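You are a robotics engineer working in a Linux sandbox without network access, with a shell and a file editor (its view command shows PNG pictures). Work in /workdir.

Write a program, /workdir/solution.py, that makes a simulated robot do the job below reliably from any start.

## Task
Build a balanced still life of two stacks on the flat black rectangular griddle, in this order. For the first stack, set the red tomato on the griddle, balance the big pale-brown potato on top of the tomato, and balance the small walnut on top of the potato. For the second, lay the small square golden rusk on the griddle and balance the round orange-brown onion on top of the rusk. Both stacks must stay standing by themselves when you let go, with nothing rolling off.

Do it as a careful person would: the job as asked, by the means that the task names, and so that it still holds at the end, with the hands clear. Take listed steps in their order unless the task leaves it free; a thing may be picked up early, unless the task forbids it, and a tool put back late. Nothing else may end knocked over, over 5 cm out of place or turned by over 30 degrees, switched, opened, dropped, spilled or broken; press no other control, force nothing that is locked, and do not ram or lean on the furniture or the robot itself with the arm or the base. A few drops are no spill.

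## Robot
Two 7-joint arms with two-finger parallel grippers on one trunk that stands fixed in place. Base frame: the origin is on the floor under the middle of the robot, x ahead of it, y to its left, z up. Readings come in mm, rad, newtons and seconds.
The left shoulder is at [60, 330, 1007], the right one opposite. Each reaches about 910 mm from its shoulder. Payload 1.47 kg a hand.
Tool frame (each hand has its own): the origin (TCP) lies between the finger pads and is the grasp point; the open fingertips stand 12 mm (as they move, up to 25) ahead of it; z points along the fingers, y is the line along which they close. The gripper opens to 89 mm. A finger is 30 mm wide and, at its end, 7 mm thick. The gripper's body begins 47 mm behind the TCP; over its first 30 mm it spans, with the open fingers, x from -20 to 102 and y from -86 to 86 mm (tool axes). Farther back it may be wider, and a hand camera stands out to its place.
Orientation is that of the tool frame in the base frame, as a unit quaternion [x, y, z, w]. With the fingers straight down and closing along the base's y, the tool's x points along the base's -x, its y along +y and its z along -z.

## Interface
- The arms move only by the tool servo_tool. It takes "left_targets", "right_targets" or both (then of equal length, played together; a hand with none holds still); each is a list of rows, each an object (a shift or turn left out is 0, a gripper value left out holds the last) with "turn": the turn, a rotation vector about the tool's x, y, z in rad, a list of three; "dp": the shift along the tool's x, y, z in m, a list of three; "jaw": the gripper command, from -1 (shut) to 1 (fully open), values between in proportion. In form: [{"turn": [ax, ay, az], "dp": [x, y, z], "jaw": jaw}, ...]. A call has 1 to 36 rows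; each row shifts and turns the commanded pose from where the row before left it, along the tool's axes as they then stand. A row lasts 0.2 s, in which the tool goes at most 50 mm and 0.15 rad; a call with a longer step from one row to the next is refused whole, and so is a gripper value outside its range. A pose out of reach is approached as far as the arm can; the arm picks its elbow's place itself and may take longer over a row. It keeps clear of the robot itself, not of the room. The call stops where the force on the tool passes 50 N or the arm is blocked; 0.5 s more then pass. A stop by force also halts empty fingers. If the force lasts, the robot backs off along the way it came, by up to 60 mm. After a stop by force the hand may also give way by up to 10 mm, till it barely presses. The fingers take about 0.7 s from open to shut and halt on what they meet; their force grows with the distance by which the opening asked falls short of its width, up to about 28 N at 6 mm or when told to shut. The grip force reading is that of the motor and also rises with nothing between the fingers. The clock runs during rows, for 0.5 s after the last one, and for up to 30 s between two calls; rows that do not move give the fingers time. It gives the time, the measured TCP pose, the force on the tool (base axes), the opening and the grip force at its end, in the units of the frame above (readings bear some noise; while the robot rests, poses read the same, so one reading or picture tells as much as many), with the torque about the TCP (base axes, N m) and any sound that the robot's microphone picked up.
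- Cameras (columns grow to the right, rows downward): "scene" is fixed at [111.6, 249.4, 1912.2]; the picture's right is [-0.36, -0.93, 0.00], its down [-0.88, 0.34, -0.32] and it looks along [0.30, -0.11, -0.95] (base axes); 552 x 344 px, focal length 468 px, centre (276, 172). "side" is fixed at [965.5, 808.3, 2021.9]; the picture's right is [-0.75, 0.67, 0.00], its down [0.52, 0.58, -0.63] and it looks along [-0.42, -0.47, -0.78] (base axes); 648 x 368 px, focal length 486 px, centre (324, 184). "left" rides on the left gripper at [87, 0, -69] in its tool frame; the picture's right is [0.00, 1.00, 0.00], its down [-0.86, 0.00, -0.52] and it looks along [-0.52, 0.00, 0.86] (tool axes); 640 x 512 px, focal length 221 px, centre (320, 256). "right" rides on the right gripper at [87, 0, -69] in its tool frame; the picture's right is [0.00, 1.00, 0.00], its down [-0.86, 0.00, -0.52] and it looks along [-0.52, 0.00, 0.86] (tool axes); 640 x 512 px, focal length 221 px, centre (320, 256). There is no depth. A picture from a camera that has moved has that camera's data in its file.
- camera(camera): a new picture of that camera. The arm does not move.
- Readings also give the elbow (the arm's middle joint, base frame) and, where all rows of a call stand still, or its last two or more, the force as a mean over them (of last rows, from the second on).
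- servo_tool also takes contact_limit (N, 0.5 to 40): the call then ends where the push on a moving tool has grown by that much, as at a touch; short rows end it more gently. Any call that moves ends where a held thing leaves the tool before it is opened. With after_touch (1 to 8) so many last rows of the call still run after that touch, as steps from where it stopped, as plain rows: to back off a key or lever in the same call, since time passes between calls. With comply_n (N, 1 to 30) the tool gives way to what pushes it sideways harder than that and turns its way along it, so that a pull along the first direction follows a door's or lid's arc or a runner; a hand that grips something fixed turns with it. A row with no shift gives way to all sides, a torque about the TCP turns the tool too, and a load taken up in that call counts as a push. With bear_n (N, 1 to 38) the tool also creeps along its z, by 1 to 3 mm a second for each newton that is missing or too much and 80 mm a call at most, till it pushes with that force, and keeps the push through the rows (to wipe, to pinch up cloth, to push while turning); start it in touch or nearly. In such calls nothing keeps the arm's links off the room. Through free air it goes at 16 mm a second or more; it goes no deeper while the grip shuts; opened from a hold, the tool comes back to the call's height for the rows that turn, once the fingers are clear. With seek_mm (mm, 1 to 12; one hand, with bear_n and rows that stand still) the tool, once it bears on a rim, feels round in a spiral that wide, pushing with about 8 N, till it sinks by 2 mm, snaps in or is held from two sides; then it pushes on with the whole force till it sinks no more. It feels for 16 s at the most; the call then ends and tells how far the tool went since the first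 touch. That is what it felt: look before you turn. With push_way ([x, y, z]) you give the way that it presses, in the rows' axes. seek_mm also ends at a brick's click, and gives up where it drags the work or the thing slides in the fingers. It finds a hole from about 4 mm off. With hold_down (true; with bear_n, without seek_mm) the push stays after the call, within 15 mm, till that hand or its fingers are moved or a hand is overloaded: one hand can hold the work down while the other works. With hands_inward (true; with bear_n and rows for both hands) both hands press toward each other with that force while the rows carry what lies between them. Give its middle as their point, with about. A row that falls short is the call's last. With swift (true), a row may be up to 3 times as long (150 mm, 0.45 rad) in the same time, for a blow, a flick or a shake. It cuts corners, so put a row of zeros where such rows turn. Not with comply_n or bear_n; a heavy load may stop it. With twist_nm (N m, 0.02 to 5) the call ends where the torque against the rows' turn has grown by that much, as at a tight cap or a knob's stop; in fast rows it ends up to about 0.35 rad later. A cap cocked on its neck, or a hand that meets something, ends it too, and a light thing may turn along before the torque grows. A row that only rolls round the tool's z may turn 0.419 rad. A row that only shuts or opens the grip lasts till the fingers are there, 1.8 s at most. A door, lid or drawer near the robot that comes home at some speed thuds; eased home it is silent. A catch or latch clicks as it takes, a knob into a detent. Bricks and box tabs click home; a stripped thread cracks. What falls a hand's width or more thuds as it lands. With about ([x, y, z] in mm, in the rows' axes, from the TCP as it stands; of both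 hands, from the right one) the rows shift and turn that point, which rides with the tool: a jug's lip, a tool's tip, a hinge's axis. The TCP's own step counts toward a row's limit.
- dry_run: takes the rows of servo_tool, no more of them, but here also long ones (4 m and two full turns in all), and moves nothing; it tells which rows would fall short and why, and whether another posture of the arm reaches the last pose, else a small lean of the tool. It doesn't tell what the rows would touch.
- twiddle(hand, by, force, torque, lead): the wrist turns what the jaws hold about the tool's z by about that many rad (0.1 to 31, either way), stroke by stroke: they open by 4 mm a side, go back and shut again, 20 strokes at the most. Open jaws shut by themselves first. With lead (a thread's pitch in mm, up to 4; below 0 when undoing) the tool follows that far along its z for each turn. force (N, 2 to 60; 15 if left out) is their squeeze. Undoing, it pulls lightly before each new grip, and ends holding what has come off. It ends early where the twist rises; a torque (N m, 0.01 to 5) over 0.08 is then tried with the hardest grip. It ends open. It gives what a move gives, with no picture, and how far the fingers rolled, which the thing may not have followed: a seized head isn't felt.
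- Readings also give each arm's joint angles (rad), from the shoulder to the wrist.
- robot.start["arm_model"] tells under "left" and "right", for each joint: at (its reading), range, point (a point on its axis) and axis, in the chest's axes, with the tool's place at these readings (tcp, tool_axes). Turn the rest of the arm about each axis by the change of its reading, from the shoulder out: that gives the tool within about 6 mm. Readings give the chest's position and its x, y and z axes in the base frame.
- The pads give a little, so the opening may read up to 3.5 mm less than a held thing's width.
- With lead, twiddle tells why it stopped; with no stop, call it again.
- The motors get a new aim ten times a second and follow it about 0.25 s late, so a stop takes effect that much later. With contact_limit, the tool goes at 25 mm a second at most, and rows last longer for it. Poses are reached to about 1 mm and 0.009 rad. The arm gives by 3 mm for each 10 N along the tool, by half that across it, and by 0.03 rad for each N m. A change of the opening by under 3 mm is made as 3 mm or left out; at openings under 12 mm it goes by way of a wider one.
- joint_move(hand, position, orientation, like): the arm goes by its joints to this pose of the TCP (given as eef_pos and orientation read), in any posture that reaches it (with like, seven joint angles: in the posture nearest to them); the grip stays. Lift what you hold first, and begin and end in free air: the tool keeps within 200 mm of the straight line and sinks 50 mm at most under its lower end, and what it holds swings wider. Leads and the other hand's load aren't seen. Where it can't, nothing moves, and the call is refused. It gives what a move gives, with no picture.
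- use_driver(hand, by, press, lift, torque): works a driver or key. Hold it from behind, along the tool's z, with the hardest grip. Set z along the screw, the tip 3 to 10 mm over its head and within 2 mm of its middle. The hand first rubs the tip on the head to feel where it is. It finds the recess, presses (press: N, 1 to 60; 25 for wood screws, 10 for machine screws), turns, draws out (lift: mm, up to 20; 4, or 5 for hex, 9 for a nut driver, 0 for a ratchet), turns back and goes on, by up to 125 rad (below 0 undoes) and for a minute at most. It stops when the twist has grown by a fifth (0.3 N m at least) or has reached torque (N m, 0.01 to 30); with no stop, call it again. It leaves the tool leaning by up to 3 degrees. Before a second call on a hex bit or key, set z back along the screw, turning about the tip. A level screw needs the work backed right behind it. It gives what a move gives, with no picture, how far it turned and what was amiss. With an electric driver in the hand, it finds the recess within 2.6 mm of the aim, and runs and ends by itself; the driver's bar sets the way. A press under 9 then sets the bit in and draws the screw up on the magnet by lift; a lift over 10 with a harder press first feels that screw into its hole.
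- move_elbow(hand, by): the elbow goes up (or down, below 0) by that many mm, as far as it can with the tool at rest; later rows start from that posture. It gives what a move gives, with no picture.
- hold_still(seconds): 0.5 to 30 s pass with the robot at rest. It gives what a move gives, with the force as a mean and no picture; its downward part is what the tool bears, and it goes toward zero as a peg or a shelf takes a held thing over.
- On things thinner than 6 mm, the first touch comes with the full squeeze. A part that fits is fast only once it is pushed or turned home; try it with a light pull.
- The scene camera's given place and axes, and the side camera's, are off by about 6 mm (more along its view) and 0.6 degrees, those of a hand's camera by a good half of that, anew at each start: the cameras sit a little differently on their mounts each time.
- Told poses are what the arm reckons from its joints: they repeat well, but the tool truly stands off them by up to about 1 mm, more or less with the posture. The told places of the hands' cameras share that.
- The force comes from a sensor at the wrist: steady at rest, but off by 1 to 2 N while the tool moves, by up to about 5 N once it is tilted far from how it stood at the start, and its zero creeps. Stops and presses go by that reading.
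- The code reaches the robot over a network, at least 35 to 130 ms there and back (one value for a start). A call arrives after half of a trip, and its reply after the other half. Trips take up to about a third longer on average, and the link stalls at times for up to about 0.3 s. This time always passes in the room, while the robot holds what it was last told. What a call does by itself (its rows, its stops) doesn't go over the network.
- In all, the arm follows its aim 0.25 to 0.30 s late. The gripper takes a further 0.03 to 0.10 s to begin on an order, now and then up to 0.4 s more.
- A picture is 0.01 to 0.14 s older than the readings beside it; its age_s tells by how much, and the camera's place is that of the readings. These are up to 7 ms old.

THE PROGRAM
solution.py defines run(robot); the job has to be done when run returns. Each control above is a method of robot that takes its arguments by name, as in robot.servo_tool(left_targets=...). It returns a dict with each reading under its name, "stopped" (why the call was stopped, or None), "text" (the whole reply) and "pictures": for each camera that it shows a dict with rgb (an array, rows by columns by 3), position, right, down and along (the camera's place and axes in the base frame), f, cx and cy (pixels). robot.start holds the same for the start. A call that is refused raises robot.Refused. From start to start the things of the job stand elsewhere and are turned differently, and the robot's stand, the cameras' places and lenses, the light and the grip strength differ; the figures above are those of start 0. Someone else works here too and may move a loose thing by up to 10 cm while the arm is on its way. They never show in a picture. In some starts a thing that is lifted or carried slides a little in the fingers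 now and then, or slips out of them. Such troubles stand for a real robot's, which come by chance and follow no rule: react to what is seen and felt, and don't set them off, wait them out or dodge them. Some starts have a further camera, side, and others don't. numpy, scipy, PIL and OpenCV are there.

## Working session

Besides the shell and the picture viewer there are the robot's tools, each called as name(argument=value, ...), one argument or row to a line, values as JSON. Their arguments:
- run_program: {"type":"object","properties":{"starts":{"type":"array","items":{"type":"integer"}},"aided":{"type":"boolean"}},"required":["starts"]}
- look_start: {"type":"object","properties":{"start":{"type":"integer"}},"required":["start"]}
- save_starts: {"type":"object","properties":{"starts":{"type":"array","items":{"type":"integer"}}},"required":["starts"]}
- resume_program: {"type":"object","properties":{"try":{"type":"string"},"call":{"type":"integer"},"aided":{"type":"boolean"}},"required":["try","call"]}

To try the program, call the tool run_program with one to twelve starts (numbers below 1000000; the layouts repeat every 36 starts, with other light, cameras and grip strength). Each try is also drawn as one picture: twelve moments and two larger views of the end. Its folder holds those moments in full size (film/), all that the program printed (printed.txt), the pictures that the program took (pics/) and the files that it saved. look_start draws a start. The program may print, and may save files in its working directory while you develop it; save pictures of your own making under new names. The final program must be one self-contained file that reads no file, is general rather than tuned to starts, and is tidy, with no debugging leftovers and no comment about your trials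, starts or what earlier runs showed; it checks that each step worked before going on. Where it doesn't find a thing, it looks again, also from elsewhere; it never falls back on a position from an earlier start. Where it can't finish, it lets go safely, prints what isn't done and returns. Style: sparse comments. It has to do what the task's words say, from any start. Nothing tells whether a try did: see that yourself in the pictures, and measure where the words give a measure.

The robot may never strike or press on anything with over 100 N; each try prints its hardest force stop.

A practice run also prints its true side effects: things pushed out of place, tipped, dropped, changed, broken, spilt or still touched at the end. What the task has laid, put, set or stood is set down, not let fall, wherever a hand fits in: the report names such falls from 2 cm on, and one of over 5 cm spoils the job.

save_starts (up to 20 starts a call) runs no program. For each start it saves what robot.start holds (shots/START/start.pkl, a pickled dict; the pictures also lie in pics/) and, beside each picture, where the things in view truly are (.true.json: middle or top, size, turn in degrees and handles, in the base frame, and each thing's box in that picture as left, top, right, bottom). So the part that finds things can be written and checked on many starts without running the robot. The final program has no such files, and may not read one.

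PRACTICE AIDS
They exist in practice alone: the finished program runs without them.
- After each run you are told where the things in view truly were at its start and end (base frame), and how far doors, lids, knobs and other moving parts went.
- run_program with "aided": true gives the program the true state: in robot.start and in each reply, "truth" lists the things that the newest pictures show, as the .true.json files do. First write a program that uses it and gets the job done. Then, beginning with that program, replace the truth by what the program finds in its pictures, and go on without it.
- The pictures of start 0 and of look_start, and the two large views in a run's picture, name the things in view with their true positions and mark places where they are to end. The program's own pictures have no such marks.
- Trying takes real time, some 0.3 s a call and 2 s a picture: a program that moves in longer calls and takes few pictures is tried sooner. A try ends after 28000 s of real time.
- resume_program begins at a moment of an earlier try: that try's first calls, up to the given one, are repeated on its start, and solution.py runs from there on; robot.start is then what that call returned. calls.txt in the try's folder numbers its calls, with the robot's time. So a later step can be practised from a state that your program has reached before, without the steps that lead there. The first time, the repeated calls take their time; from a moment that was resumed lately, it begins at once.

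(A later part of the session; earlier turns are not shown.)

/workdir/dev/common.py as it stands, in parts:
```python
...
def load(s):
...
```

```bash
cd /workdir; ls; ls dev dev/src runs; cat dev/build.sh; cat dev/src/a_head.py dev/src/b_things.py dev/src/c_arm.py
```

```text
dev
pics
runs
shots
solution.py
start0
dev:
build.sh
colours.py
common.py
fit1.py
fit2.py
left0.png
left1.png
left2.png
lib0.py
potato.npy
potato_dbg.png
probe1.py
prog.py
scene0.png
scene1.png
scene2.png
sil.py
src
t_find.py
tom0.pkl
tomato.npy
tomato_dbg.png
v.png

dev/src:
a_head.py
b_things.py
c_arm.py
d_view.py
e_find.py

runs:
004_start0
005_start0
006_start0
007_start0
008_start0
009_start0
010_start108
010_start144
010_start36
010_start72
cd /workdir/dev; cat src/*.py > prog.py; cat prog.py $1 > ../solution.py
"""Builds two balanced stacks on the griddle: tomato, potato, walnut; then rusk, onion.

Lengths are in mm and angles in rad. A frame is a place with a rotation matrix.
"""
from dataclasses import dataclass, field
from itertools import combinations

import cv2
import numpy as np
from scipy import ndimage
from scipy.optimize import least_squares
from scipy.spatial import ConvexHull
from scipy.spatial.transform import Rotation

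UP = np.array([0.0, 0.0, 1.0])
FINGERS_DOWN = np.diag([1.0, -1.0, -1.0])
CAMERA_IN_TOOL = np.array([87.0, 0.0, -69.0])
FULL_GAP = 88.8
SPIN_LIMIT = 2.45
WRIST_REACH = (215.0, 632.0)


class Setback(Exception):
    """A step did not work out; the job goes on from a fresh look."""


# ---------------------------------------------------------------- geometry

def unit(v):
    return v / np.linalg.norm(v, axis=-1, keepdims=True)


def wrap(angle):
    return (angle + np.pi) % (2 * np.pi) - np.pi


def heading(v):
    return np.arctan2(v[1], v[0])


def level(angle):
    return np.array([np.cos(angle), np.sin(angle), 0.0])


def turned(vector):
    return cv2.Rodrigues(np.asarray(vector, float))[0]


def yawed(angle):
    return turned(UP * angle)


def turn_of(rot):
    return Rotation.from_matrix(rot).as_rotvec()


def swing(a, b):
    """Rotation vector of the shortest turn from direction a to direction b."""
    axis = np.cross(a, b)
    sine = np.linalg.norm(axis)
    return axis / sine * np.arctan2(sine, a @ b) if sine > 1e-9 else np.zeros(3)


def tool_axes(yaw, tilt=0.0):
    """Camera side toward yaw; a positive tilt points the fingers that way, camera on top."""
    return yawed(yaw) @ turned([0, -tilt, 0]) @ FINGERS_DOWN


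def fingertip(gap):
    """How far the fingertips stand ahead of the TCP; they swing on 55 mm links."""
    return np.sqrt(55.0 ** 2 - (gap / 2 - 9.0) ** 2) - 30.0


@dataclass
class Frame:
    pos: np.ndarray = field(default_factory=lambda: np.zeros(3))
    rot: np.ndarray = field(default_factory=lambda: np.eye(3))

    def __matmul__(self, other):
        return Frame(self.pos + self.rot @ other.pos, self.rot @ other.rot)

    def inverse(self):
        return Frame(-self.rot.T @ self.pos, self.rot.T)

    def to_outer(self, points):
        return points @ self.rot.T + self.pos

    def to_inner(self, points):
        return (points - self.pos) @ self.rot

    def shifted(self, by):
        return Frame(self.pos + by, self.rot)

    def nudged(self, step):
        return Frame(self.pos + step[:3], turned(step[3:]) @ self.rot)

    def apart(self, other):
        return np.linalg.norm(self.pos - other.pos), np.linalg.norm(turn_of(self.rot.T @ other.rot))

    @property
    def yaw(self):
        return heading(turned(swing(self.rot[:, 2], UP)) @ self.rot[:, 0])

    @property
    def tilt(self):
        return np.arccos(np.clip(self.rot[2, 2], -1, 1))


@dataclass(eq=False)
class Thing:
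    name: str
    hue: float
    hues: tuple
    saturation: float
    width: float
    rest_height: float
def make_things():
    return [Thing("tomato", 12.5, (-12, 20), 0.77, 46, 21), Thing("potato", 35.8, (30, 46), 0.43, 66, 24),
            Thing("walnut", 30, (22, 37), 0.46, 32, 15), Thing("rusk", 33.7, (29.5, 43), 0.57, 46, 12), Thing("onion", 24.9, (17, 30), 0.62, 62, 30)]
# ---------------------------------------------------------------- arms

class Arm:
    """One arm: its kinematics, its moves and its camera."""

    def __init__(self, robot, side):
        self.robot, self.side, self.reply = robot, side, robot.start
        model = robot.start["arm_model"][side]
        chest = Frame(np.array(robot.start["chest position"]), np.array(robot.start["chest axes"]).T)
        self.zero, self.limits = np.array(model["at"]), np.array(model["range"])
        self.pivots = chest.to_outer(np.array(model["point"]))
        self.axes = unit(np.array(model["axis"]) @ chest.rot.T)
        self.tool_at_zero = Frame(chest.to_outer(np.array(model["tcp"])), self.tool.rot)
        self.shoulder = self.pivots[0]
        self.roll_sign = -np.sign(self.axes[6] @ self.tool.rot[:, 2])
        self.aim = self.tool
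        self.lens_error = np.zeros(7)

    def reading(self, name):
        return np.array(self.reply[f"{self.side}_{name}"], float)

    @property
    def tool(self):
        return Frame(self.reading("eef_pos"), Rotation.from_quat(self.reading("orientation")).as_matrix())

    @property
    def gap(self):
        return float(self.reading("finger_gap"))

    def forward(self, joints):
        moved, pivots, axes = Frame(), [], []
        for pivot, axis, angle in zip(self.pivots, self.axes, joints - self.zero):
            pivots.append(moved.to_outer(pivot))
            axes.append(moved.rot @ axis)
            rot = turned(axis * angle)
            moved = moved @ Frame(pivot - rot @ pivot, rot)
        return moved @ self.tool_at_zero, np.array(pivots), np.array(axes)

    def bearing(self, pos):
        return heading(pos - self.shoulder)

    def split(self, frame):
        """The tool's lean from the vertical, and its spin away from 'camera outward'."""
        lean = swing(-UP, frame.rot[:, 2])
        return lean, wrap(heading(turned(-lean) @ frame.rot[:, 0]) - self.bearing(frame.pos))

    def wrist(self, frame):
        """Where the wrist joint stands for that tool frame, near enough for planning."""
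        axis = frame.rot[:, 2]
        flange = frame.pos - 247.0 * axis
        out = level(self.bearing(flange)) + 0.3 * UP * np.linalg.norm(axis[:2])
        return flange - 76.0 * unit(out - axis * (out @ axis))

    def reaches(self, frame):
        span = self.wrist(frame) - self.shoulder
        return (np.linalg.norm(span) < WRIST_REACH[1] and np.linalg.norm(span) > WRIST_REACH[0]
                and np.linalg.norm(span[:2]) > 90 and abs(self.split(frame)[1]) < SPIN_LIMIT)

    def elbow(self, wrist):
        span = wrist - self.shoulder
        length = np.linalg.norm(span)
        along = np.clip((298.0 ** 2 - 351.0 ** 2 + length ** 2) / (2 * length), -298, 298)
        way = span / length
        return self.shoulder + along * way + np.sqrt(298.0 ** 2 - along ** 2) * unit(UP - way * way[2])

    def posture(self, frame):
        """Joint angles for that tool frame with the elbow straight up."""
        joints = np.array([self.axes[0, 2] * self.bearing(frame.pos), 0, 0, 1.5, 0, 1.5,
                           self.roll_sign * self.split(frame)[1]])
        free = [0, 1, 3, 4, 5, 6]
        for _ in range(30):
            tool, pivots, axes = self.forward(joints)
            miss = np.r_[(frame.pos - tool.pos) / 300, turn_of(frame.rot @ tool.rot.T)]
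            slope = np.c_[np.cross(axes, tool.pos - pivots) / 300, axes].T[:, free]
            joints[free] += np.clip(np.linalg.solve(slope.T @ slope + 1e-3 * np.eye(6), slope.T @ miss), -0.3, 0.3)
        return np.clip(joints, *self.limits.T)

    def between(self, start, goal, shares, spin=None):
        """Frames on the straight way, the spin staying inside the last joint's range."""
        (lean0, spin0), (lean1, spin1) = self.split(start), self.split(goal)
        if spin is not None:
            spin0 = spin + wrap(spin0 - spin)
        frames = []
        for s in shares:
            pos = start.pos + s * (goal.pos - start.pos)
            yaw = self.bearing(pos) + spin0 + s * (spin1 - spin0)
            frames.append(Frame(pos, turned(lean0 + s * (lean1 - lean0)) @ tool_axes(yaw)))
        return frames

    def take(self, reply):
        self.reply = reply
        offset, angle = self.aim.apart(self.tool)
        if reply["stopped"] or offset > 2.5 or angle > 0.02:
            self.aim = self.tool
        return not reply["stopped"]

    def play(self, rows, **options):
        for first in range(0, len(rows), 36):
            reply = self.robot.servo_tool(**{f"{self.side}_targets": rows[first:first + 36]}, **options)
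            if reply["stopped"]:
                break
        return self.take(reply)

    def move(self, goal, step=45.0, gap=None, rest=1, **options):
        """An eased straight move; tells whether the tool arrived."""
        spin = self.roll_sign * self.reading("joint angles")[6]
        probe = [self.aim] + self.between(self.aim, goal, np.linspace(0, 1, 9)[1:], spin)
        length, angle = np.sum([a.apart(b) for a, b in zip(probe, probe[1:])], axis=0)
        count = max(1, int(np.ceil(1.3 * max(length / step, angle / min(0.13, step / 200)))))
        while True:
            t = np.arange(1, count + 1) / count
            frames = [self.aim] + self.between(self.aim, goal, t - np.sin(2 * np.pi * t) * 0.04, spin)
            steps = [a.inverse() @ b for a, b in zip(frames, frames[1:])]
            if all(s.apart(Frame())[0] < 49 and s.apart(Frame())[1] < 0.147 for s in steps):
                break
            count += 1
        rows = [{"dp": (s.pos / 1000).tolist(), "turn": turn_of(s.rot).tolist()} for s in steps]
        if gap is not None:
            rows[0]["jaw"] = self.jaw(gap)
        self.aim = goal
        unhindered = self.play(rows + [{}] * rest, **options)
        offset, angle = goal.apart(self.tool)
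        return unhindered and offset < 4 and angle < 0.04

    def move_by_joints(self, goal):
        """Also brings the elbow up and the last joint away from its ends."""
        try:
            self.take(self.robot.joint_move(
                hand=self.side, position=goal.pos.tolist(), like=self.posture(goal).tolist(),
                orientation=Rotation.from_matrix(goal.rot).as_quat().tolist()))
        except self.robot.Refused:
            pass
        return goal.apart(self.tool)[0] < 10 or self.move(goal)

    @staticmethod
    def jaw(gap):
        return float(np.clip(2 * gap / FULL_GAP - 1, -1, 1))

    def set_gap(self, gap, step=3.2):
        count = max(1, int(abs(gap - self.gap) / step))
        gaps = np.linspace(self.gap, gap, count + 1)[1:]
        self.play([{"jaw": self.jaw(g)} for g in gaps] + [{}] * 3)

    def look(self):
        return View(self.robot.camera(camera=self.side)["pictures"][self.side], self)
```

```bash
cd /workdir; cat dev/src/d_view.py dev/src/e_find.py; cat dev/common.py dev/t_find.py
```

```text
# ---------------------------------------------------------------- pictures

class View:
    """A white-balanced picture with its camera; a hand's view also knows what the gripper hides."""

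    def __init__(self, picture, arm=None):
        self.arm, self.f = arm, picture["f"]
        self.centre = np.array([picture["cx"], picture["cy"]]) - 0.5
        axes = np.stack([picture["right"], picture["down"], picture["along"]], axis=1)
        self.told = Frame(np.array(picture["position"], float), axes)
        self.tool, self.gap = (arm.tool, arm.gap) if arm else (None, None)
        rgb = picture["rgb"].astype(np.float32)
        sample = rgb[::3, ::3].reshape(-1, 3)
        sample = sample[(sample.max(1) < 245) & (sample.mean(1) > 30)]
        self.rgb = rgb / np.median(sample / sample.mean(1, keepdims=True), axis=0)
        self.size = np.array(rgb.shape[1::-1])

    def camera(self, error=None):
        if self.arm is None:
            return self.told
        error = self.arm.lens_error if error is None else error
        return self.told @ Frame().nudged(error[:6])

    def project(self, points):
        local = self.camera().to_inner(points)
        return self.centre + self.f * local[..., :2] / np.maximum(local[..., 2:], 1.0)

    def rays(self, pixels):
        flat = (np.asarray(pixels, float) - self.centre) / self.f
        return unit(np.concatenate([flat, np.ones_like(flat[..., :1])], axis=-1)) @ self.camera().rot.T

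    def sample(self, image, points, outside=0.0):
        pixels = self.project(points).astype(np.float32)
        return cv2.remap(image, pixels[..., 0], pixels[..., 1], cv2.INTER_LINEAR, borderValue=(outside,) * 3)

    def cover(self, bodies, grow=0):
        """Mask of the pixels that these convex bodies take up."""
        mask = np.zeros(self.size[::-1], np.uint8)
        for points in bodies:
            depth = self.camera().to_inner(points)[:, 2]
            if (depth > 10).sum() > 2:
                pixels = np.clip(self.project(points[depth > 10]), -3000, 3000)
                cv2.fillConvexPoly(mask, cv2.convexHull(np.round(pixels).astype(np.int32)), 1)
        return cv2.dilate(mask, np.ones((2 * grow + 1,) * 2, np.uint8)) if grow else mask

    def unhidden(self, grow=4):
        if self.arm is None:
            return np.ones(self.size[::-1], np.uint8)
        corners = np.array(list(np.ndindex(2, 2, 2)))
        boxes = hand_boxes(self.gap)[:6]
        mask = 1 - self.cover([self.tool.to_outer(lo + corners * (hi - lo)) for lo, hi in boxes], grow)
        mask[int(self.centre[1] + 0.62 * self.f):] = 0
        return mask

    def colours(self):
        """Hue in degrees, saturation and chroma."""
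        smooth = cv2.GaussianBlur(self.rgb, (0, 0), 0.7)
        hue, _, value = cv2.split(cv2.cvtColor(smooth, cv2.COLOR_RGB2HSV))
        chroma = value - smooth.min(2)
        return (hue + 180) % 360 - 180, chroma / (value + 4), chroma


def hand_boxes(gap):
    """The hand as boxes in the tool frame: fingers first, then links, body, camera and wrist."""
    half, tip = gap / 2, fingertip(gap)
    right = [([-15.5, half, tip - 52], [15.5, half + 7, tip]),
             ([-10, half, tip - 52], [10, half + 14, tip - 8]),
             ([-19, half - 6, tip - 75], [19, half + 26, tip - 48])]
    left = [([lo[0], -hi[1], lo[2]], [hi[0], -lo[1], hi[2]]) for lo, hi in right]
    rest = [([-20, -min(86, half + 48), -85], [20, min(86, half + 48), -47]),
            ([-40, -70, -155], [40, 70, -72]),
            ([62, -24, -100], [108, 24, -47]),
            ([0, -14, -160], [80, 14, -85]),
            ([-48, -48, -300], [48, 48, -150])]
    return np.array(right + left + rest, float)


# ---------------------------------------------------------------- finding the things

@dataclass
class Blob:
    view: View
    ray: np.ndarray
    width: float
    mismatch: float

    def doubt(self, thing, place):
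        """How badly this blob fits the thing if it stands at that place."""
        offset = place - self.view.camera().pos
        distance = max(offset @ self.ray, 1.0)
        aside = np.linalg.norm(offset - distance * self.ray) / (5 + 0.012 * distance)
        return self.mismatch + aside ** 2 + (np.log(self.width * distance / thing.width) / 0.15) ** 2

    def on_plane(self, height):
        origin = self.view.camera().pos
        return origin + self.ray * (height - origin[2]) / min(self.ray[2], -0.05)


def colour_mask(thing, colours):
    hue, saturation, chroma = colours
    mask = (hue > thing.hues[0]) & (hue < thing.hues[1]) & (saturation > 0.55 * thing.saturation) & (chroma > 7)
    return cv2.morphologyEx(mask.astype(np.uint8), cv2.MORPH_OPEN, np.ones((3, 3), np.uint8))


def find_blobs(thing, view, colours):
    count, labels, stats, _ = cv2.connectedComponentsWithStats(colour_mask(thing, colours), connectivity=4)
    blobs = []
    for k in np.flatnonzero(stats[1:, cv2.CC_STAT_AREA] >= 20) + 1:
        rows, columns = np.nonzero(labels == k)
        hull = cv2.convexHull(np.c_[columns, rows].astype(np.int32))
        area = cv2.contourArea(hull) + cv2.arcLength(hull, True) / 2
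        rays = view.rays(np.c_[columns, rows])
        solid = (rays @ view.camera().rot[:, 2]) ** 3 / view.f ** 2
        ray = unit(solid @ rays)
        spread = np.linalg.eigvalsh(np.cov(rays.T, aweights=solid))
        mismatch = (((np.median(colours[0][rows, columns]) - thing.hue) / 2.2) ** 2
                    + ((np.median(colours[1][rows, columns]) - thing.saturation) / 0.06) ** 2
                    + (max(0.0, np.sqrt(spread[2] / max(spread[1], 1e-12)) - 1.6) / 0.2) ** 2
                    + (max(0.0, 0.85 - len(rows) / area) / 0.08) ** 2)
        if mismatch < 20:
            blobs.append(Blob(view, ray, 2 * np.sqrt(solid.mean() * area / np.pi), mismatch))
    return blobs


def crossing(blobs):
    origins = [b.view.camera().pos for b in blobs]
    across = [np.eye(3) - np.outer(b.ray, b.ray) for b in blobs]
    return np.linalg.solve(sum(across) + 1e-6 * np.eye(3), sum(a @ o for a, o in zip(across, origins)))


def backing(thing, blobs, place):
    """Sums over the views how well each bears out the thing at that place."""
    best = {}
    for blob in blobs:
        best[id(blob.view)] = max(best.get(id(blob.view), 0.0), 1 - blob.doubt(thing, place) / 22)
    return sum(best.values())


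def gather_blobs(things, views):
    blobs = {thing: [] for thing in things}
    for view in views:
        colours = view.colours()
        for thing in things:
            blobs[thing] += find_blobs(thing, view, colours)
    return blobs


def counter_height(blobs):
    """The level on which the things stand, from those that two views agree on."""
    levels = []
    for thing, own in blobs.items():
        places = [crossing(pair) for pair in combinations(own, 2) if abs(pair[0].ray @ pair[1].ray) < 0.99]
        scores = [backing(thing, own, place) for place in places]
        if scores and max(scores) > 1.1:
            levels.append(places[int(np.argmax(scores))][2] - thing.rest_height)
    return float(np.median(levels)) if len(levels) >= 2 else None


def likeliest_place(thing, blobs, floor, allowed=lambda place: True):
    places = [place for place in (b.on_plane(floor + thing.rest_height) for b in blobs) if allowed(place)]
    scores = [backing(thing, blobs, place) for place in places]
    return places[int(np.argmax(scores))] if scores and max(scores) > 0.45 else None


import pickle, json, glob, numpy as np, cv2
def load(s):
    d=pickle.load(open(f'/workdir/shots/{s}/start.pkl','rb'))
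    tr={}; boxes={}
    for f in glob.glob(f'/workdir/shots/{s}/pics/*.true.json'):
        cam=f.split('_')[-1].split('.')[0]
        boxes[cam]={}
        for t in json.load(open(f))['things']:
            tr[t['name']]=t; boxes[cam][t['name']]=t.get('box')
    return d,tr,boxes
def save(p,rgb): cv2.imwrite(p,cv2.cvtColor(np.ascontiguousarray(rgb),cv2.COLOR_RGB2BGR))
def grid(ims,n,w=None,h=None):
    w=w or max(i.shape[1] for i in ims); h=h or max(i.shape[0] for i in ims)
    R=(len(ims)+n-1)//n
    o=np.zeros((R*h,n*w,3),np.uint8)
    for k,i in enumerate(ims):
        if i.shape[0]>h or i.shape[1]>w:
            s=min(h/i.shape[0],w/i.shape[1]); i=cv2.resize(i,(int(i.shape[1]*s),int(i.shape[0]*s)),interpolation=cv2.INTER_AREA)
        o[k//n*h:k//n*h+i.shape[0],k%n*w:k%n*w+i.shape[1]]=i
    return o
def proj(p,X):
    d=np.asarray(X,float)-p['position']; z=d@p['along']
    return np.stack([p['cx']+p['f']*(d@p['right'])/z,p['cy']+p['f']*(d@p['down'])/z],-1)
def lookat(p,X,n=300,half=40.,up=(0,0,1)):
    "virtual camera aimed at X, upright"
    a=np.asarray(X,float)-p['position']; D=np.linalg.norm(a); a/=D
    r=np.cross(a,up); 
    if np.linalg.norm(r)<1e-3: r=p['right']
    r=r/np.linalg.norm(r); d=np.cross(a,r)
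    g=np.linspace(-half,half,n); U,V=np.meshgrid(g,g)
    uv=proj(p,X+U[...,None]*r+V[...,None]*d).astype(np.float32)-0.5
    return cv2.remap(p['rgb'],uv[...,0],uv[...,1],cv2.INTER_CUBIC)
from common import *
from prog import *
import os,time
S=sorted(int(s) for s in os.listdir('../shots') if os.path.exists(f'../shots/{s}/start.pkl'))
class R: pass
for cams in (('scene','left','right'),('scene','left','right','side')):
  miss=0;E=[];Z=[]
  for s in S:
    d,tr,b=load(s); tr['rusk']=tr['hard rusk']; r=R(); r.start=d; arms={k:Arm(r,k) for k in ('left','right')}
    T=make_things(); V=[View(d['pictures'][c],arms.get(c)) for c in cams]
    B=gather_blobs(T,V); z=counter_height(B)
    if z is None: print(s,'no z'); continue
    Z.append(z)
    for t in T:
        p=likeliest_place(t,B[t],z)
        if p is None: print(s,t.name,'missing'); continue
        e=np.linalg.norm((p-tr[t.name]['centre'])[:2]); E.append(e)
        if e>25: print(s,t.name,'wrong',p.round(),backing(t,B[t],p))
  print(np.percentile(Z,[0,10,50,90,100]),np.percentile(E,[50,90,100]))
```

```bash
cd /workdir; cat dev/lib0.py dev/sil.py dev/fit2.py; cat solution.py | wc
```

```text
import numpy as np, time, pickle
from scipy.spatial.transform import Rotation as Rot
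np.set_printoptions(precision=2, suppress=True, linewidth=200)

def down(yaw, pitch=0.0):
    return Rot.from_euler('z', yaw, degrees=True).as_matrix() @ Rot.from_euler('y', pitch, degrees=True).as_matrix() @ np.diag([-1., 1., -1.])
def tip(gap): return 12+np.sqrt(55**2-(35.465-(89-gap)/2)**2)-42.04
def jawv(gap): return float(np.clip(gap/88.8*2-1,-1,1))
PICS=[]
class Arm:
    def __init__(s, robot, side):
        s.r, s.side, s.last = robot, side, robot.start
        s.cp, s.cR = s.pos, s.R
    @property
    def pos(s): return np.array(s.last[s.side+'_eef_pos'], float)
    @property
    def R(s): return Rot.from_quat(s.last[s.side+'_orientation']).as_matrix()
    @property
    def gap(s): return s.last[s.side+'_finger_gap']
    def rows(s, rows, **kw):
        for k in range(0, len(rows), 36):
            s.last = s.r.servo_tool(**{s.side+'_targets': rows[k:k+36]}, **kw)
        return s.last
    def move(s, p, R=None, step=40, jaw=None, quiet=False, **kw):
        p=np.array(p,float)
        if np.linalg.norm(s.cp-s.pos)>2.5: s.cp,s.cR=s.pos,s.R
        p0, R0 = s.cp, s.cR
        R = R0 if R is None else R
        rv = Rot.from_matrix(R0.T @ R).as_rotvec()
        n = max(1, int(np.ceil(max(np.linalg.norm(p-p0)/step, np.linalg.norm(rv)/0.14))))
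        rows = []
        for i in range(n):
            Ri = R0 @ Rot.from_rotvec(rv*i/n).as_matrix()
            row = dict(dp=(Ri.T @ (p-p0)/n/1000).tolist(), turn=(rv/n).tolist())
            if jaw is not None: row['jaw'] = jaw
            rows.append(row)
        s.rows(rows+[{}]*2, **kw)
        s.cp,s.cR=p,R
        if not quiet and (np.linalg.norm(s.pos-p)>1.2 or s.last['stopped']): print('move err', np.round(s.pos-p,2), np.round(Rot.from_matrix(s.R@R.T).as_rotvec()*1000,1), s.last['stopped'] or '')
        return s.last
    def shift(s, d, n=1, still=4):
        s.rows([dict(dp=(s.cR.T@np.array(d,float)/1000/n).tolist())]*n+[{}]*still); s.cp=s.cp+d
    def force(s): return np.array(s.last.get(s.side+'_mean force', s.last[s.side+'_contact_force']))
    def grip(s, gap, n=1):
        g0=s.gap
        s.rows([dict(jaw=jawv(g0+(gap-g0)*(i+1)/n)) for i in range(n)]+[{}]*2)
        print('grip',gap,'->',s.gap,s.last[s.side+'_gripper_force'], s.force())
    def pic(s, tag='', cam=None):
        r=s.r.camera(camera=cam or s.side); p=dict(r['pictures'][cam or s.side]); p.update(tag=tag,pos=s.pos,R=s.R,gap=s.gap,truth=r.get('truth'))
        PICS.append(p); return r
def truth(robot, names=None, cam='scene'):
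    T={t['name']:t for t in robot.camera(camera=cam)['truth']}
    for n in names or []:
        if n in T: print('   T',n,T[n]['centre'],T[n]['yaw'],T[n]['tilt'])
    return T
def dump():
    pickle.dump(PICS,open('pics.pkl','wb'))

def touch(a, dz=1.0, thr=1.0, nmax=12):
    a.shift([0,0,0]); f0=a.force()
    for i in range(nmax):
        a.shift([0,0,-dz]); f=a.force()-f0
        if abs(f[2])>thr: 
            print('  touch',i,a.pos,f, a.last[a.side+'_ft_torque']); return True
    print('no touch'); return False
CAM=np.array([87,0,-69.])
def pose(az,tilt,spin=0):
    return (Rot.from_euler('z',az,degrees=True)*Rot.from_euler('y',-tilt,degrees=True)*Rot.from_euler('z',spin,degrees=True)).as_matrix()@np.diag([-1.,1,-1])
def turn(a,p,az0,az1,**kw):
    n=max(1,int(np.ceil(abs(az1-az0)/120))); p0=a.cp.copy()
    for i in range(n): a.move(p0+(np.array(p)-p0)*(i+1)/n,down(az0+(az1-az0)*(i+1)/n),**kw)
def yawof(a):
    y=np.degrees(np.arctan2(-a.cR[1,0],-a.cR[0,0])); return y-360 if y>5 else y
def pick(robot,a,name,yf,dz,w,open_=None,c=None):
    if c is None: c=np.array({t['name']:t for t in robot.start['truth']}[name]['centre'])
    a.move([c[0],c[1],1060],jaw=jawv(open_ or min(w+25,88)))
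    t=truth(robot,[name],'left')[name]; c=np.array(t['centre'])
    turn(a,[c[0],c[1],1060],yawof(a),yf(t)); a.move([c[0],c[1],990])
    t=truth(robot,[],'left')[name]; c=np.array(t['centre'])
    a.move([c[0],c[1],990],down(yf(t)));a.move([c[0],c[1],c[2]+dz]); a.grip(w-6,6)
    a.move([c[0],c[1],1040])
    t=truth(robot,[name],'left')[name]
    off=np.array(t['centre'])-a.pos; print('off',off); return off
def put(robot,a,G,z):
    a.move([*G,1040]); a.move([*G,z+3]); touch(a); a.grip(a.gap+8,4); a.grip(88); a.move([*G,1000])
def Rz(a): return Rot.from_euler('z',a,degrees=True).as_matrix()
def align(n):
    ax=np.cross([0,0,1],n); return Rot.from_rotvec(ax/np.linalg.norm(ax)*np.arcsin(np.linalg.norm(ax))).as_matrix()
def ints(t): return [int(v) for v in t['centre']],int(t['yaw']),t['tilt']
import numpy as np, cv2
from scipy import ndimage as ndi
from scipy.spatial.transform import Rotation as Rot
from scipy.optimize import least_squares
from scipy.special import sph_harm_y
from common import *
np.set_printoptions(precision=2, suppress=True, linewidth=200)
def chroma(rgb):
    f=rgb.astype(np.float32); return f[...,0]-f[...,2]
def outline(p,X,rad,n=120):
    "rays and outward normals (camera axes) of the outline round X"
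    A=np.stack([p['right'],p['down'],p['along']]); 
    a=A@(X-p['position']); D=np.linalg.norm(a); a/=D
    e1=np.cross([0,1,0],a); e1/=np.linalg.norm(e1); e2=np.cross(a,e1)
    th=np.arange(n)*2*np.pi/n; r=np.arange(0.25*rad,1.5*rad,0.1)
    dirs=np.cos(th)[:,None]*e1+np.sin(th)[:,None]*e2
    Q=D*a+r[None,:,None]*dirs[:,None,:]
    u=(p['cx']+p['f']*Q[...,0]/Q[...,2]-.5).astype(np.float32); v=(p['cy']+p['f']*Q[...,1]/Q[...,2]-.5).astype(np.float32)
    f=p['rgb'].astype(np.float32)
    S=np.stack([ndi.map_coordinates(f[...,k],[v,u],order=1) for k in range(3)],-1)
    C=S[...,0]-S[...,2]; sat=C/(S[...,0]+15)
    px=D/p['f']/0.1
    R=np.full(n,np.nan)
    for i in range(n):
        m=ndi.uniform_filter1d(sat[i],int(px)+1)>0.28
        m=ndi.binary_closing(m,np.ones(int(5*px)))
        lab,k=ndi.label(m)
        if not k: continue
        j=np.where(lab==np.argmax(np.bincount(lab)[1:])+1)[0][-1]
        a0,a1,b0,b1=j-int(4*px),j-int(2.5*px),j+int(2*px),j+int(4*px)
        if a0<0 or b1>=len(r): continue
        ci,co=C[i,a0:a1].mean(),C[i,b0:b1].mean()
        if ci-co<12: continue
        h=(ci+co)/2; w=np.where(C[i,a0:b0]>h)[0]
        k=a0+w[-1]; R[i]=r[k]+0.1*(C[i,k]-h)/(C[i,k]-C[i,k+1]+1e-6)
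    ok=np.isfinite(R); Rf=np.interp(th,th[ok],R[ok],period=2*np.pi)
    Rs=ndi.gaussian_filter1d(ndi.median_filter(Rf,5,mode='wrap'),1.5,mode='wrap')
    ok&=np.abs(Rf-Rs)<0.7
    Pp=D*a+Rf[:,None]*dirs; Ps=D*a+Rs[:,None]*dirs
    T=np.roll(Ps,-1,0)-np.roll(Ps,1,0)
    N=np.cross(T,Pp); N/=np.linalg.norm(N,axis=1)[:,None]
    N*=np.sign((N*dirs).sum(1))[:,None]
    return (Pp/np.linalg.norm(Pp,axis=1)[:,None])[ok],N[ok]
def sh(N,L):
    t=np.arccos(np.clip(N[:,2],-1,1)); f=np.arctan2(N[:,1],N[:,0]); o=[];ls=[]
    for l in range(L+1):
        for m in range(l+1):
            y=sph_harm_y(l,m,t,f); o.append(y.real); ls.append(l)
            if m: o.append(y.imag); ls.append(l)
    return np.stack(o,1),np.array(ls)
def sphere(n):
    k=np.arange(n)+.5; z=1-2*k/n; f=k*np.pi*(3-5**.5); return np.stack([np.sqrt(1-z*z)*np.cos(f),np.sqrt(1-z*z)*np.sin(f),z],1)
def axes(p): return np.stack([p['right'],p['down'],p['along']],1)
from sil import *
import sys
from scipy.spatial import ConvexHull
def tip(gap): return 12+np.sqrt(55**2-(35.465-(89-gap)/2)**2)-42.04
def hits(C,D,lo,hi):
    t0=(lo-C)/D; t1=(hi-C)/D; return np.minimum(t0,t1).max(1)<np.maximum(t0,t1).min(1)
def Rz(a): return Rot.from_euler('z',a,degrees=True).as_matrix()
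def rv(x): return Rot.from_rotvec(np.asarray(x)/100).as_matrix()
class Fit:
  def __init__(s): s.views=[]; s.groups=[]; s.rp=.05
  def add(s,p,cam,g,rad,Fp=np.zeros(3),FR=np.eye(3),gap=None,n=120):
    X=Fp+FR@s.groups[g]['c']
    d,n=outline(p,X,rad,n)
    if gap:
        C=FR.T@(p['position']-Fp); D=d@axes(p).T@FR; bad=np.zeros(len(d),bool)
        for sg in (1,-1):
            y=np.sort([sg*(gap/2-3.5),sg*(gap/2+16)]); bad|=hits(C,D,np.array([-20,y[0],-60]),np.array([20,y[1],tip(gap)+4]))
        bad=ndi.binary_dilation(bad,iterations=2); d,n=d[~bad],n[~bad]
    s.views.append(dict(p=p,cam=cam,g=g,Fp=Fp,FR=FR,d=d,n=n,w=np.ones(len(n))))
  def planes(s,x,jit=None):
    Ns=[];H=[]
    for k,v in enumerate(s.views):
        c=x[6*v['cam']:6*v['cam']+6]; G=s.groups[v['g']]; q=x[12+6*v['g']:18+6*v['g']]*G['free']
        A=axes(v['p']); R=v['FR']@G['R']@rv(q[3:]); X=v['Fp']+v['FR']@(G['c']+q[:3])
        C=v['p']['position']+A@c[:3]
        if jit is not None: C=C+A[:,:2]@jit[k]
        N=v['n']@(A@rv(c[3:])).T; Ns.append(N@R); H.append(N@(C-X))
    return Ns,H
  def solve(s,L=9,its=8,x=None):
    x=np.zeros(12+6*len(s.groups)) if x is None else x; jit=np.zeros((len(s.views),2))
    prior=np.r_[np.tile([3,3,4,.5,.5,.5],2),np.tile([.1,.1,.1,s.rp,s.rp,s.rp],len(s.groups))]
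    w=np.concatenate([v['w'] for v in s.views]); idx=np.concatenate([[k]*len(v['n']) for k,v in enumerate(s.views)]).astype(int)
    Jj=np.zeros((len(w),2*len(s.views))); nn=np.vstack([v['n'] for v in s.views])
    Jj[np.arange(len(w)),2*idx]=-nn[:,0]; Jj[np.arange(len(w)),2*idx+1]=-nn[:,1]
    c=None
    for it in range(its):
        Ns,H=s.planes(x,jit); B,ls=sh(np.vstack(Ns),L); h=np.concatenate(H); reg=np.diag(1e-5*(ls*(ls+1))**2)
        if c is None: c=np.linalg.solve(B.T@B+reg,B.T@h)
        e=B@c-h; J=[]
        for k in range(len(x)):
            y=x.copy(); y[k]+=.05; N2,H2=s.planes(y,jit); N2=np.vstack(N2)
            if k==0:
                N0=np.vstack(Ns); G=np.stack([(sh(unit(N0+.01*np.eye(3)[i]),L)[0]@c-B@c)/.01 for i in range(3)],1)
            J.append((((N2-N0)*G).sum(1)-(np.concatenate(H2)-h))/.05)
        J=np.c_[np.array(J).T,Jj,B]; sc=1.0 if it<2 else .3
        w=1/(1+(e/sc)**2)
        pr=np.r_[(.6/prior)**2,np.full(jit.size,(.6/.35)**2),np.diag(reg)]; cur=np.r_[x,jit.ravel(),c]
        d=-np.linalg.solve(J.T@(J*w[:,None])+np.diag(pr+1e-9),J.T@(w*e)+pr*cur); cur+=d
        x=cur[:len(x)]; jit=cur[len(x):len(x)+jit.size].reshape(-1,2); c=cur[-len(c):]
    print('x',x.reshape(-1,6),'mad',np.median(np.abs(e)),'jit',jit.std(),len(e))
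    s.x,s.jit,s.c,s.L=x,jit,c,L
    gi=np.array([v['g']*2+v['cam'] for v in s.views])[idx]; print({int(g):(round(np.median(np.abs(e[gi==g])),2),round(np.median(e[gi==g]),2),int((gi==g).sum())) for g in set(gi)})
    Ns,H=s.planes(x,jit); s.N=np.vstack(Ns); s.h=np.concatenate(H); s.e=sh(s.N,L)[0]@c-s.h
  def poly(s,nv=400,its=600):
    U=sphere(nv); f=lambda N:sh(N,s.L)[0]@s.c
    from scipy.spatial import HalfspaceIntersection
    D=sphere(3000); W=HalfspaceIntersection(np.c_[D,-f(D)],np.zeros(3)).intersections; E=ConvexHull(W).equations
    t=(-E[:,3])/np.maximum(U@E[:,:3].T,1e-9); V=U*t.min(1)[:,None]
    k=np.abs(s.e)<1.2; N,h=s.N[k],s.h[k]; N=np.vstack([N,D[::4]]); h=np.r_[h,f(D[::4])]; w0=np.r_[np.ones(k.sum()),np.full(len(D[::4]),.05)]
    for it in range(its//6):
        S=N@V.T; j=S.argmax(1); e=S.max(1)-h; w=w0/(1+(e/.3)**2)
        g=np.zeros_like(V); np.add.at(g,j,N*(w*e)[:,None]); n=np.bincount(j,w,nv)+3; V-=.7*g/n[:,None]
    print('poly mad',np.median(np.abs(e[:k.sum()])))
    s.V=V[ConvexHull(V).vertices]; return s.V
def unit(N): return N/np.linalg.norm(N,axis=-1,keepdims=True)
def com(V):
    T=V[ConvexHull(V).simplices]; vol=np.abs(np.linalg.det(T))/6; return (T.sum(1)/4*vol[:,None]).sum(0)/vol.sum(),vol.sum()
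def show(V,xr,yr,st=3):
    E=ConvexHull(V).equations; print('com',*com(V),'min',V.min(0),'max',V.max(0))
    gx=np.arange(-xr,xr+1,st)
    for sgn in (1,-1):
        print('    ',' '.join('%4d'%x for x in gx))
        for y in np.arange(yr,-yr-1,-st):
            row=[]
            for x in gx:
                k=E[:,2]*sgn>1e-3; z=((-E[:,3]-E[:,0]*x-E[:,1]*y)/E[:,2])[k]; z=z.min() if sgn>0 else z.max()
                row.append('%4.1f'%((V[:,2]*sgn).max()-z*sgn) if (E[:,:3]@[x,y,z]+E[:,3]).max()<.01 else '    ')
            print('%4d'%y,' '.join(row))
def dbg(F,name):
    ims=[]
    for k in np.linspace(0,len(F.views)-1,12).astype(int):
        v=F.views[k]; G=F.groups[v['g']]; X=v['Fp']+v['FR']@G['c']; p=v['p']; half=np.abs(F.V).max()*1.3
        im=lookat(p,X,300,half).copy(); a=X-p['position']; D=np.linalg.norm(a); a/=D; r=unit(np.cross(a,[0,0,1])); d=np.cross(a,r)
        W=v['d']@axes(p).T; W=W/(W@a)[:,None]*D
        for w in W: cv2.circle(im,(int((w@r/half+1)*150),int((w@d/half+1)*150)),1,(0,255,0),-1)
        ims.append(im)
    save(name+'_dbg.png',grid(ims,6))
def facets(V):
    D=sphere(20000); c,_=com(V)
    for sg in (1,-1):
        K=D[D[:,2]*sg>.9]; S=K@V.T; h=S.max(1); out=[]
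        for k in range(len(K)):
            W=V[S[k]>h[k]-.35]
            if len(W)>=3:
                try: H=ConvexHull(W[:,:2]); out.append((H.volume,k,W[H.vertices]))
                except Exception: pass
        out.sort(key=lambda o:-o[0]); used=[]
        for a,k,W in out:
            if all(K[k]@u<np.cos(.1) for u in used):
                used.append(K[k]); print('facet',sg,'area %.0f'%a,'n',K[k],'slope %.1f az %.0f'%(np.degrees(np.arccos(abs(K[k,2]))),np.degrees(np.arctan2(K[k,1],K[k,0]))),'h %.1f'%h[k],np.round(W[:,:2]).astype(int).tolist())
                if len(used)>=3: break
if __name__=='__main__':
  P=pickle.load(open('../runs/009_start0/pics.pkl','rb'))
  def down(y): return Rz(y)@np.diag([-1.,1,-1])
  for name,rad,tab,helds in (('tomato',27,([472,155,915],-36),[('tomato held',-90,-36,[1.1,-.7,-13.6],43),('tomato held2',-180,-35,[-.8,-1.2,-14.3],43.5)]),('potato',40,([471,155,918],0),[('potato held',-100,80,[-.3,0,-12],58.4)])):
    F=Fit(); F.groups.append(dict(c=np.array(tab[0],float),R=Rz(tab[1]),free=np.zeros(6)))
    for p in P:
        if p['tag']==name: F.add(p,0,0,rad,n=200)
    for tag,ty,oy,off,gap in helds:
        F.groups.append(dict(c=down(ty).T@off,R=down(ty).T@Rz(oy),free=np.ones(6))); g=len(F.groups)-1
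        for p in P:
            if p['tag']==tag: F.add(p,1,g,rad,p['hpos'],p['hR'],gap)
            if p['tag']==tag+' own': F.add(p,0,g,rad,p['pos'],p['R'])
    F.solve(); V=F.poly(); np.save(name+'.npy',V); show(V,*((18,18) if name=='tomato' else (30,18))); facets(V)
    430    1999   17483
```

View /workdir/start0/pics/000_scene.png

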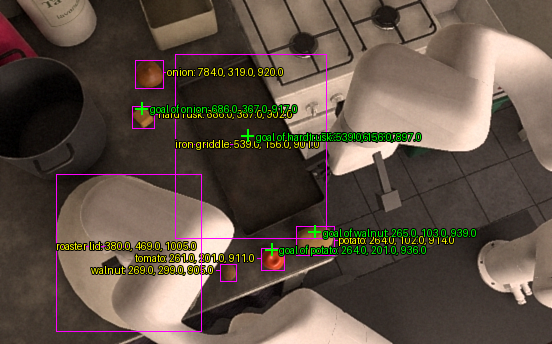

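View /workdir/start0/pics/000_left.png

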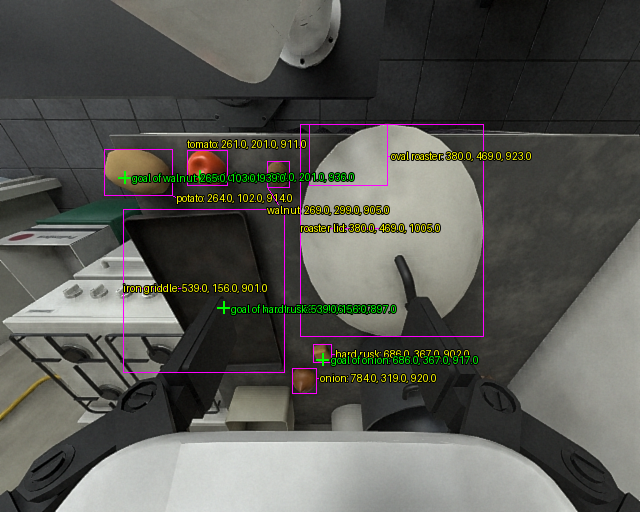

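```bash
cd /workdir; cat dev/probe1.py | head -60; ls runs/009_start0 runs/010_start36; python -c "
import pickle
P=pickle.load(open('runs/009_start0/pics.pkl','rb'))
from collections import Counter
print(Counter(p['tag'] for p in P))
P=pickle.load(open('runs/008_start0/pics.pkl','rb'))
print(Counter(p['tag'] for p in P))
print(P[0].keys())
"; cat shots/0/pics/000_scene.true.json
```

```text
import numpy as np, time, pickle
from scipy.spatial.transform import Rotation as Rot

def down(yaw, pitch=0.0):
    return Rot.from_euler('z', yaw, degrees=True).as_matrix() @ Rot.from_euler('y', pitch, degrees=True).as_matrix() @ np.diag([-1., 1., -1.])

class Arm:
    def __init__(s, robot, side):
        s.r, s.side, s.last = robot, side, robot.start
    @property
    def pos(s): return np.array(s.last[s.side+'_eef_pos'], float)
    @property
    def R(s): return Rot.from_quat(s.last[s.side+'_orientation']).as_matrix()
    def move(s, p, R=None, step=40, jaw=None, **kw):
        p0, R0 = s.pos, s.R
        R = R0 if R is None else R
        rv = Rot.from_matrix(R0.T @ R).as_rotvec()
        n = max(1, int(np.ceil(max(np.linalg.norm(p-p0)/step, np.linalg.norm(rv)/0.14))))
        rows = []
        for i in range(n):
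            Ri = R0 @ Rot.from_rotvec(rv*i/n).as_matrix()
            row = dict(dp=(Ri.T @ (p-p0)/n/1000).tolist(), turn=(rv/n).tolist())
            if jaw is not None: row['jaw'] = jaw
            rows.append(row)
        for k in range(0, n, 36):
            s.last = s.r.servo_tool(**{s.side+'_targets': rows[k:k+36]}, **kw)
        print('move err', np.round(s.pos-p,2), np.round(Rot.from_matrix(s.R@R.T).as_rotvec(),4), s.last['stopped'], list(s.last['pictures']), s.last['clock'])
        return s.last

def run(robot):
    a = Arm(robot, 'left')
    T = {t['name']: t for t in robot.start['truth']}
    print(robot.start['truth'][0])
    r = a.move(np.array([300, 250, 1120.]), down(0))
    print(r['text']); print([k for k in r])
    r = robot.hold_still(seconds=1.0); print(r['text'])
    r = robot.camera(camera='left'); print(r['text']); print([k for k in r])
    print(robot.dry_run(left_targets=[dict(dp=[-0.8,0,0])]))
    for n in ['tomato','potato','walnut','hard rusk','onion']:
        c = np.array(T[n]['centre'])
        a.move(np.array([c[0],c[1],1120.]), down(0))
        a.move(np.array([c[0],c[1],1000. if n!='walnut' else 1030]), down(0))
        robot.camera(camera='left')
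        a.move(np.array([c[0],c[1],1120.]), down(0))
runs/009_start0:
calls.txt
film
film.png
pics
pics.pkl
printed.txt
solution.py

runs/010_start36:
calls.txt
film
film.png
pics
printed.txt
solution.py
Counter({'tomato held': 33, 'tomato held2': 33, 'potato held': 33, 'tomato': 8, 'potato': 8, 'tomato held own': 6, 'tomato held2 own': 6, 'potato held own': 6})
Counter({'tomato': 24})
dict_keys(['position', 'right', 'down', 'along', 'f', 'cx', 'cy', 'age_s', 'rgb', 'tag', 'pos', 'R', 'gap', 'truth'])
{"time_s": 0.0, "things": [{"name": "tomato", "centre": [261.0, 201.0, 911.0], "size": [46.0, 50.0, 44.0], "yaw": -36.0, "tilt": 7, "foot_top_z": [885.0, 937.0], "box": [261, 248, 284, 270]}, {"name": "iron griddle", "centre": [539.0, 156.0, 901.0], "size": [420.0, 200.0, 22.0], "yaw": 4.0, "tilt": 0, "foot_top_z": [890.0, 912.0], "box": [175, 54, 326, 238]}, {"name": "potato", "centre": [264.0, 102.0, 914.0], "size": [85.0, 59.0, 49.0], "yaw": 80.0, "tilt": 0, "foot_top_z": [890.0, 939.0], "box": [296, 226, 334, 255]}, {"name": "walnut", "centre": [269.0, 299.0, 905.0], "size": [37.0, 31.0, 30.0], "yaw": 0.0, "tilt": 0, "foot_top_z": [890.0, 920.0], "box": [220, 264, 236, 281]}, {"name": "hard rusk", "centre": [686.0, 367.0, 902.0], "size": [45.0, 36.0, 24.0], "yaw": -159.0, "tilt": 0, "foot_top_z": [890.0, 914.0], "box": [132, 106, 154, 128]}, {"name": "onion", "centre": [784.0, 319.0, 920.0], "size": [66.0, 66.0, 62.0], "yaw": 9.0, "tilt": 16, "foot_top_z": [878.0, 962.0], "box": [135, 60, 163, 88]}, {"name": "roaster lid", "centre": [380.0, 469.0, 1005.0], "size": [360.0, 253.0, 98.0], "yaw": -160.0, "tilt": 0, "foot_top_z": [956.0, 1053.0], "box": [56, 174, 201, 331]}, {"name": "oval roaster", "centre": [380.0, 469.0, 923.0], "size": [360.0, 253.0, 66.0], "yaw": -160.0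, "tilt": 0, "foot_top_z": [890.0, 956.0]}]}
```

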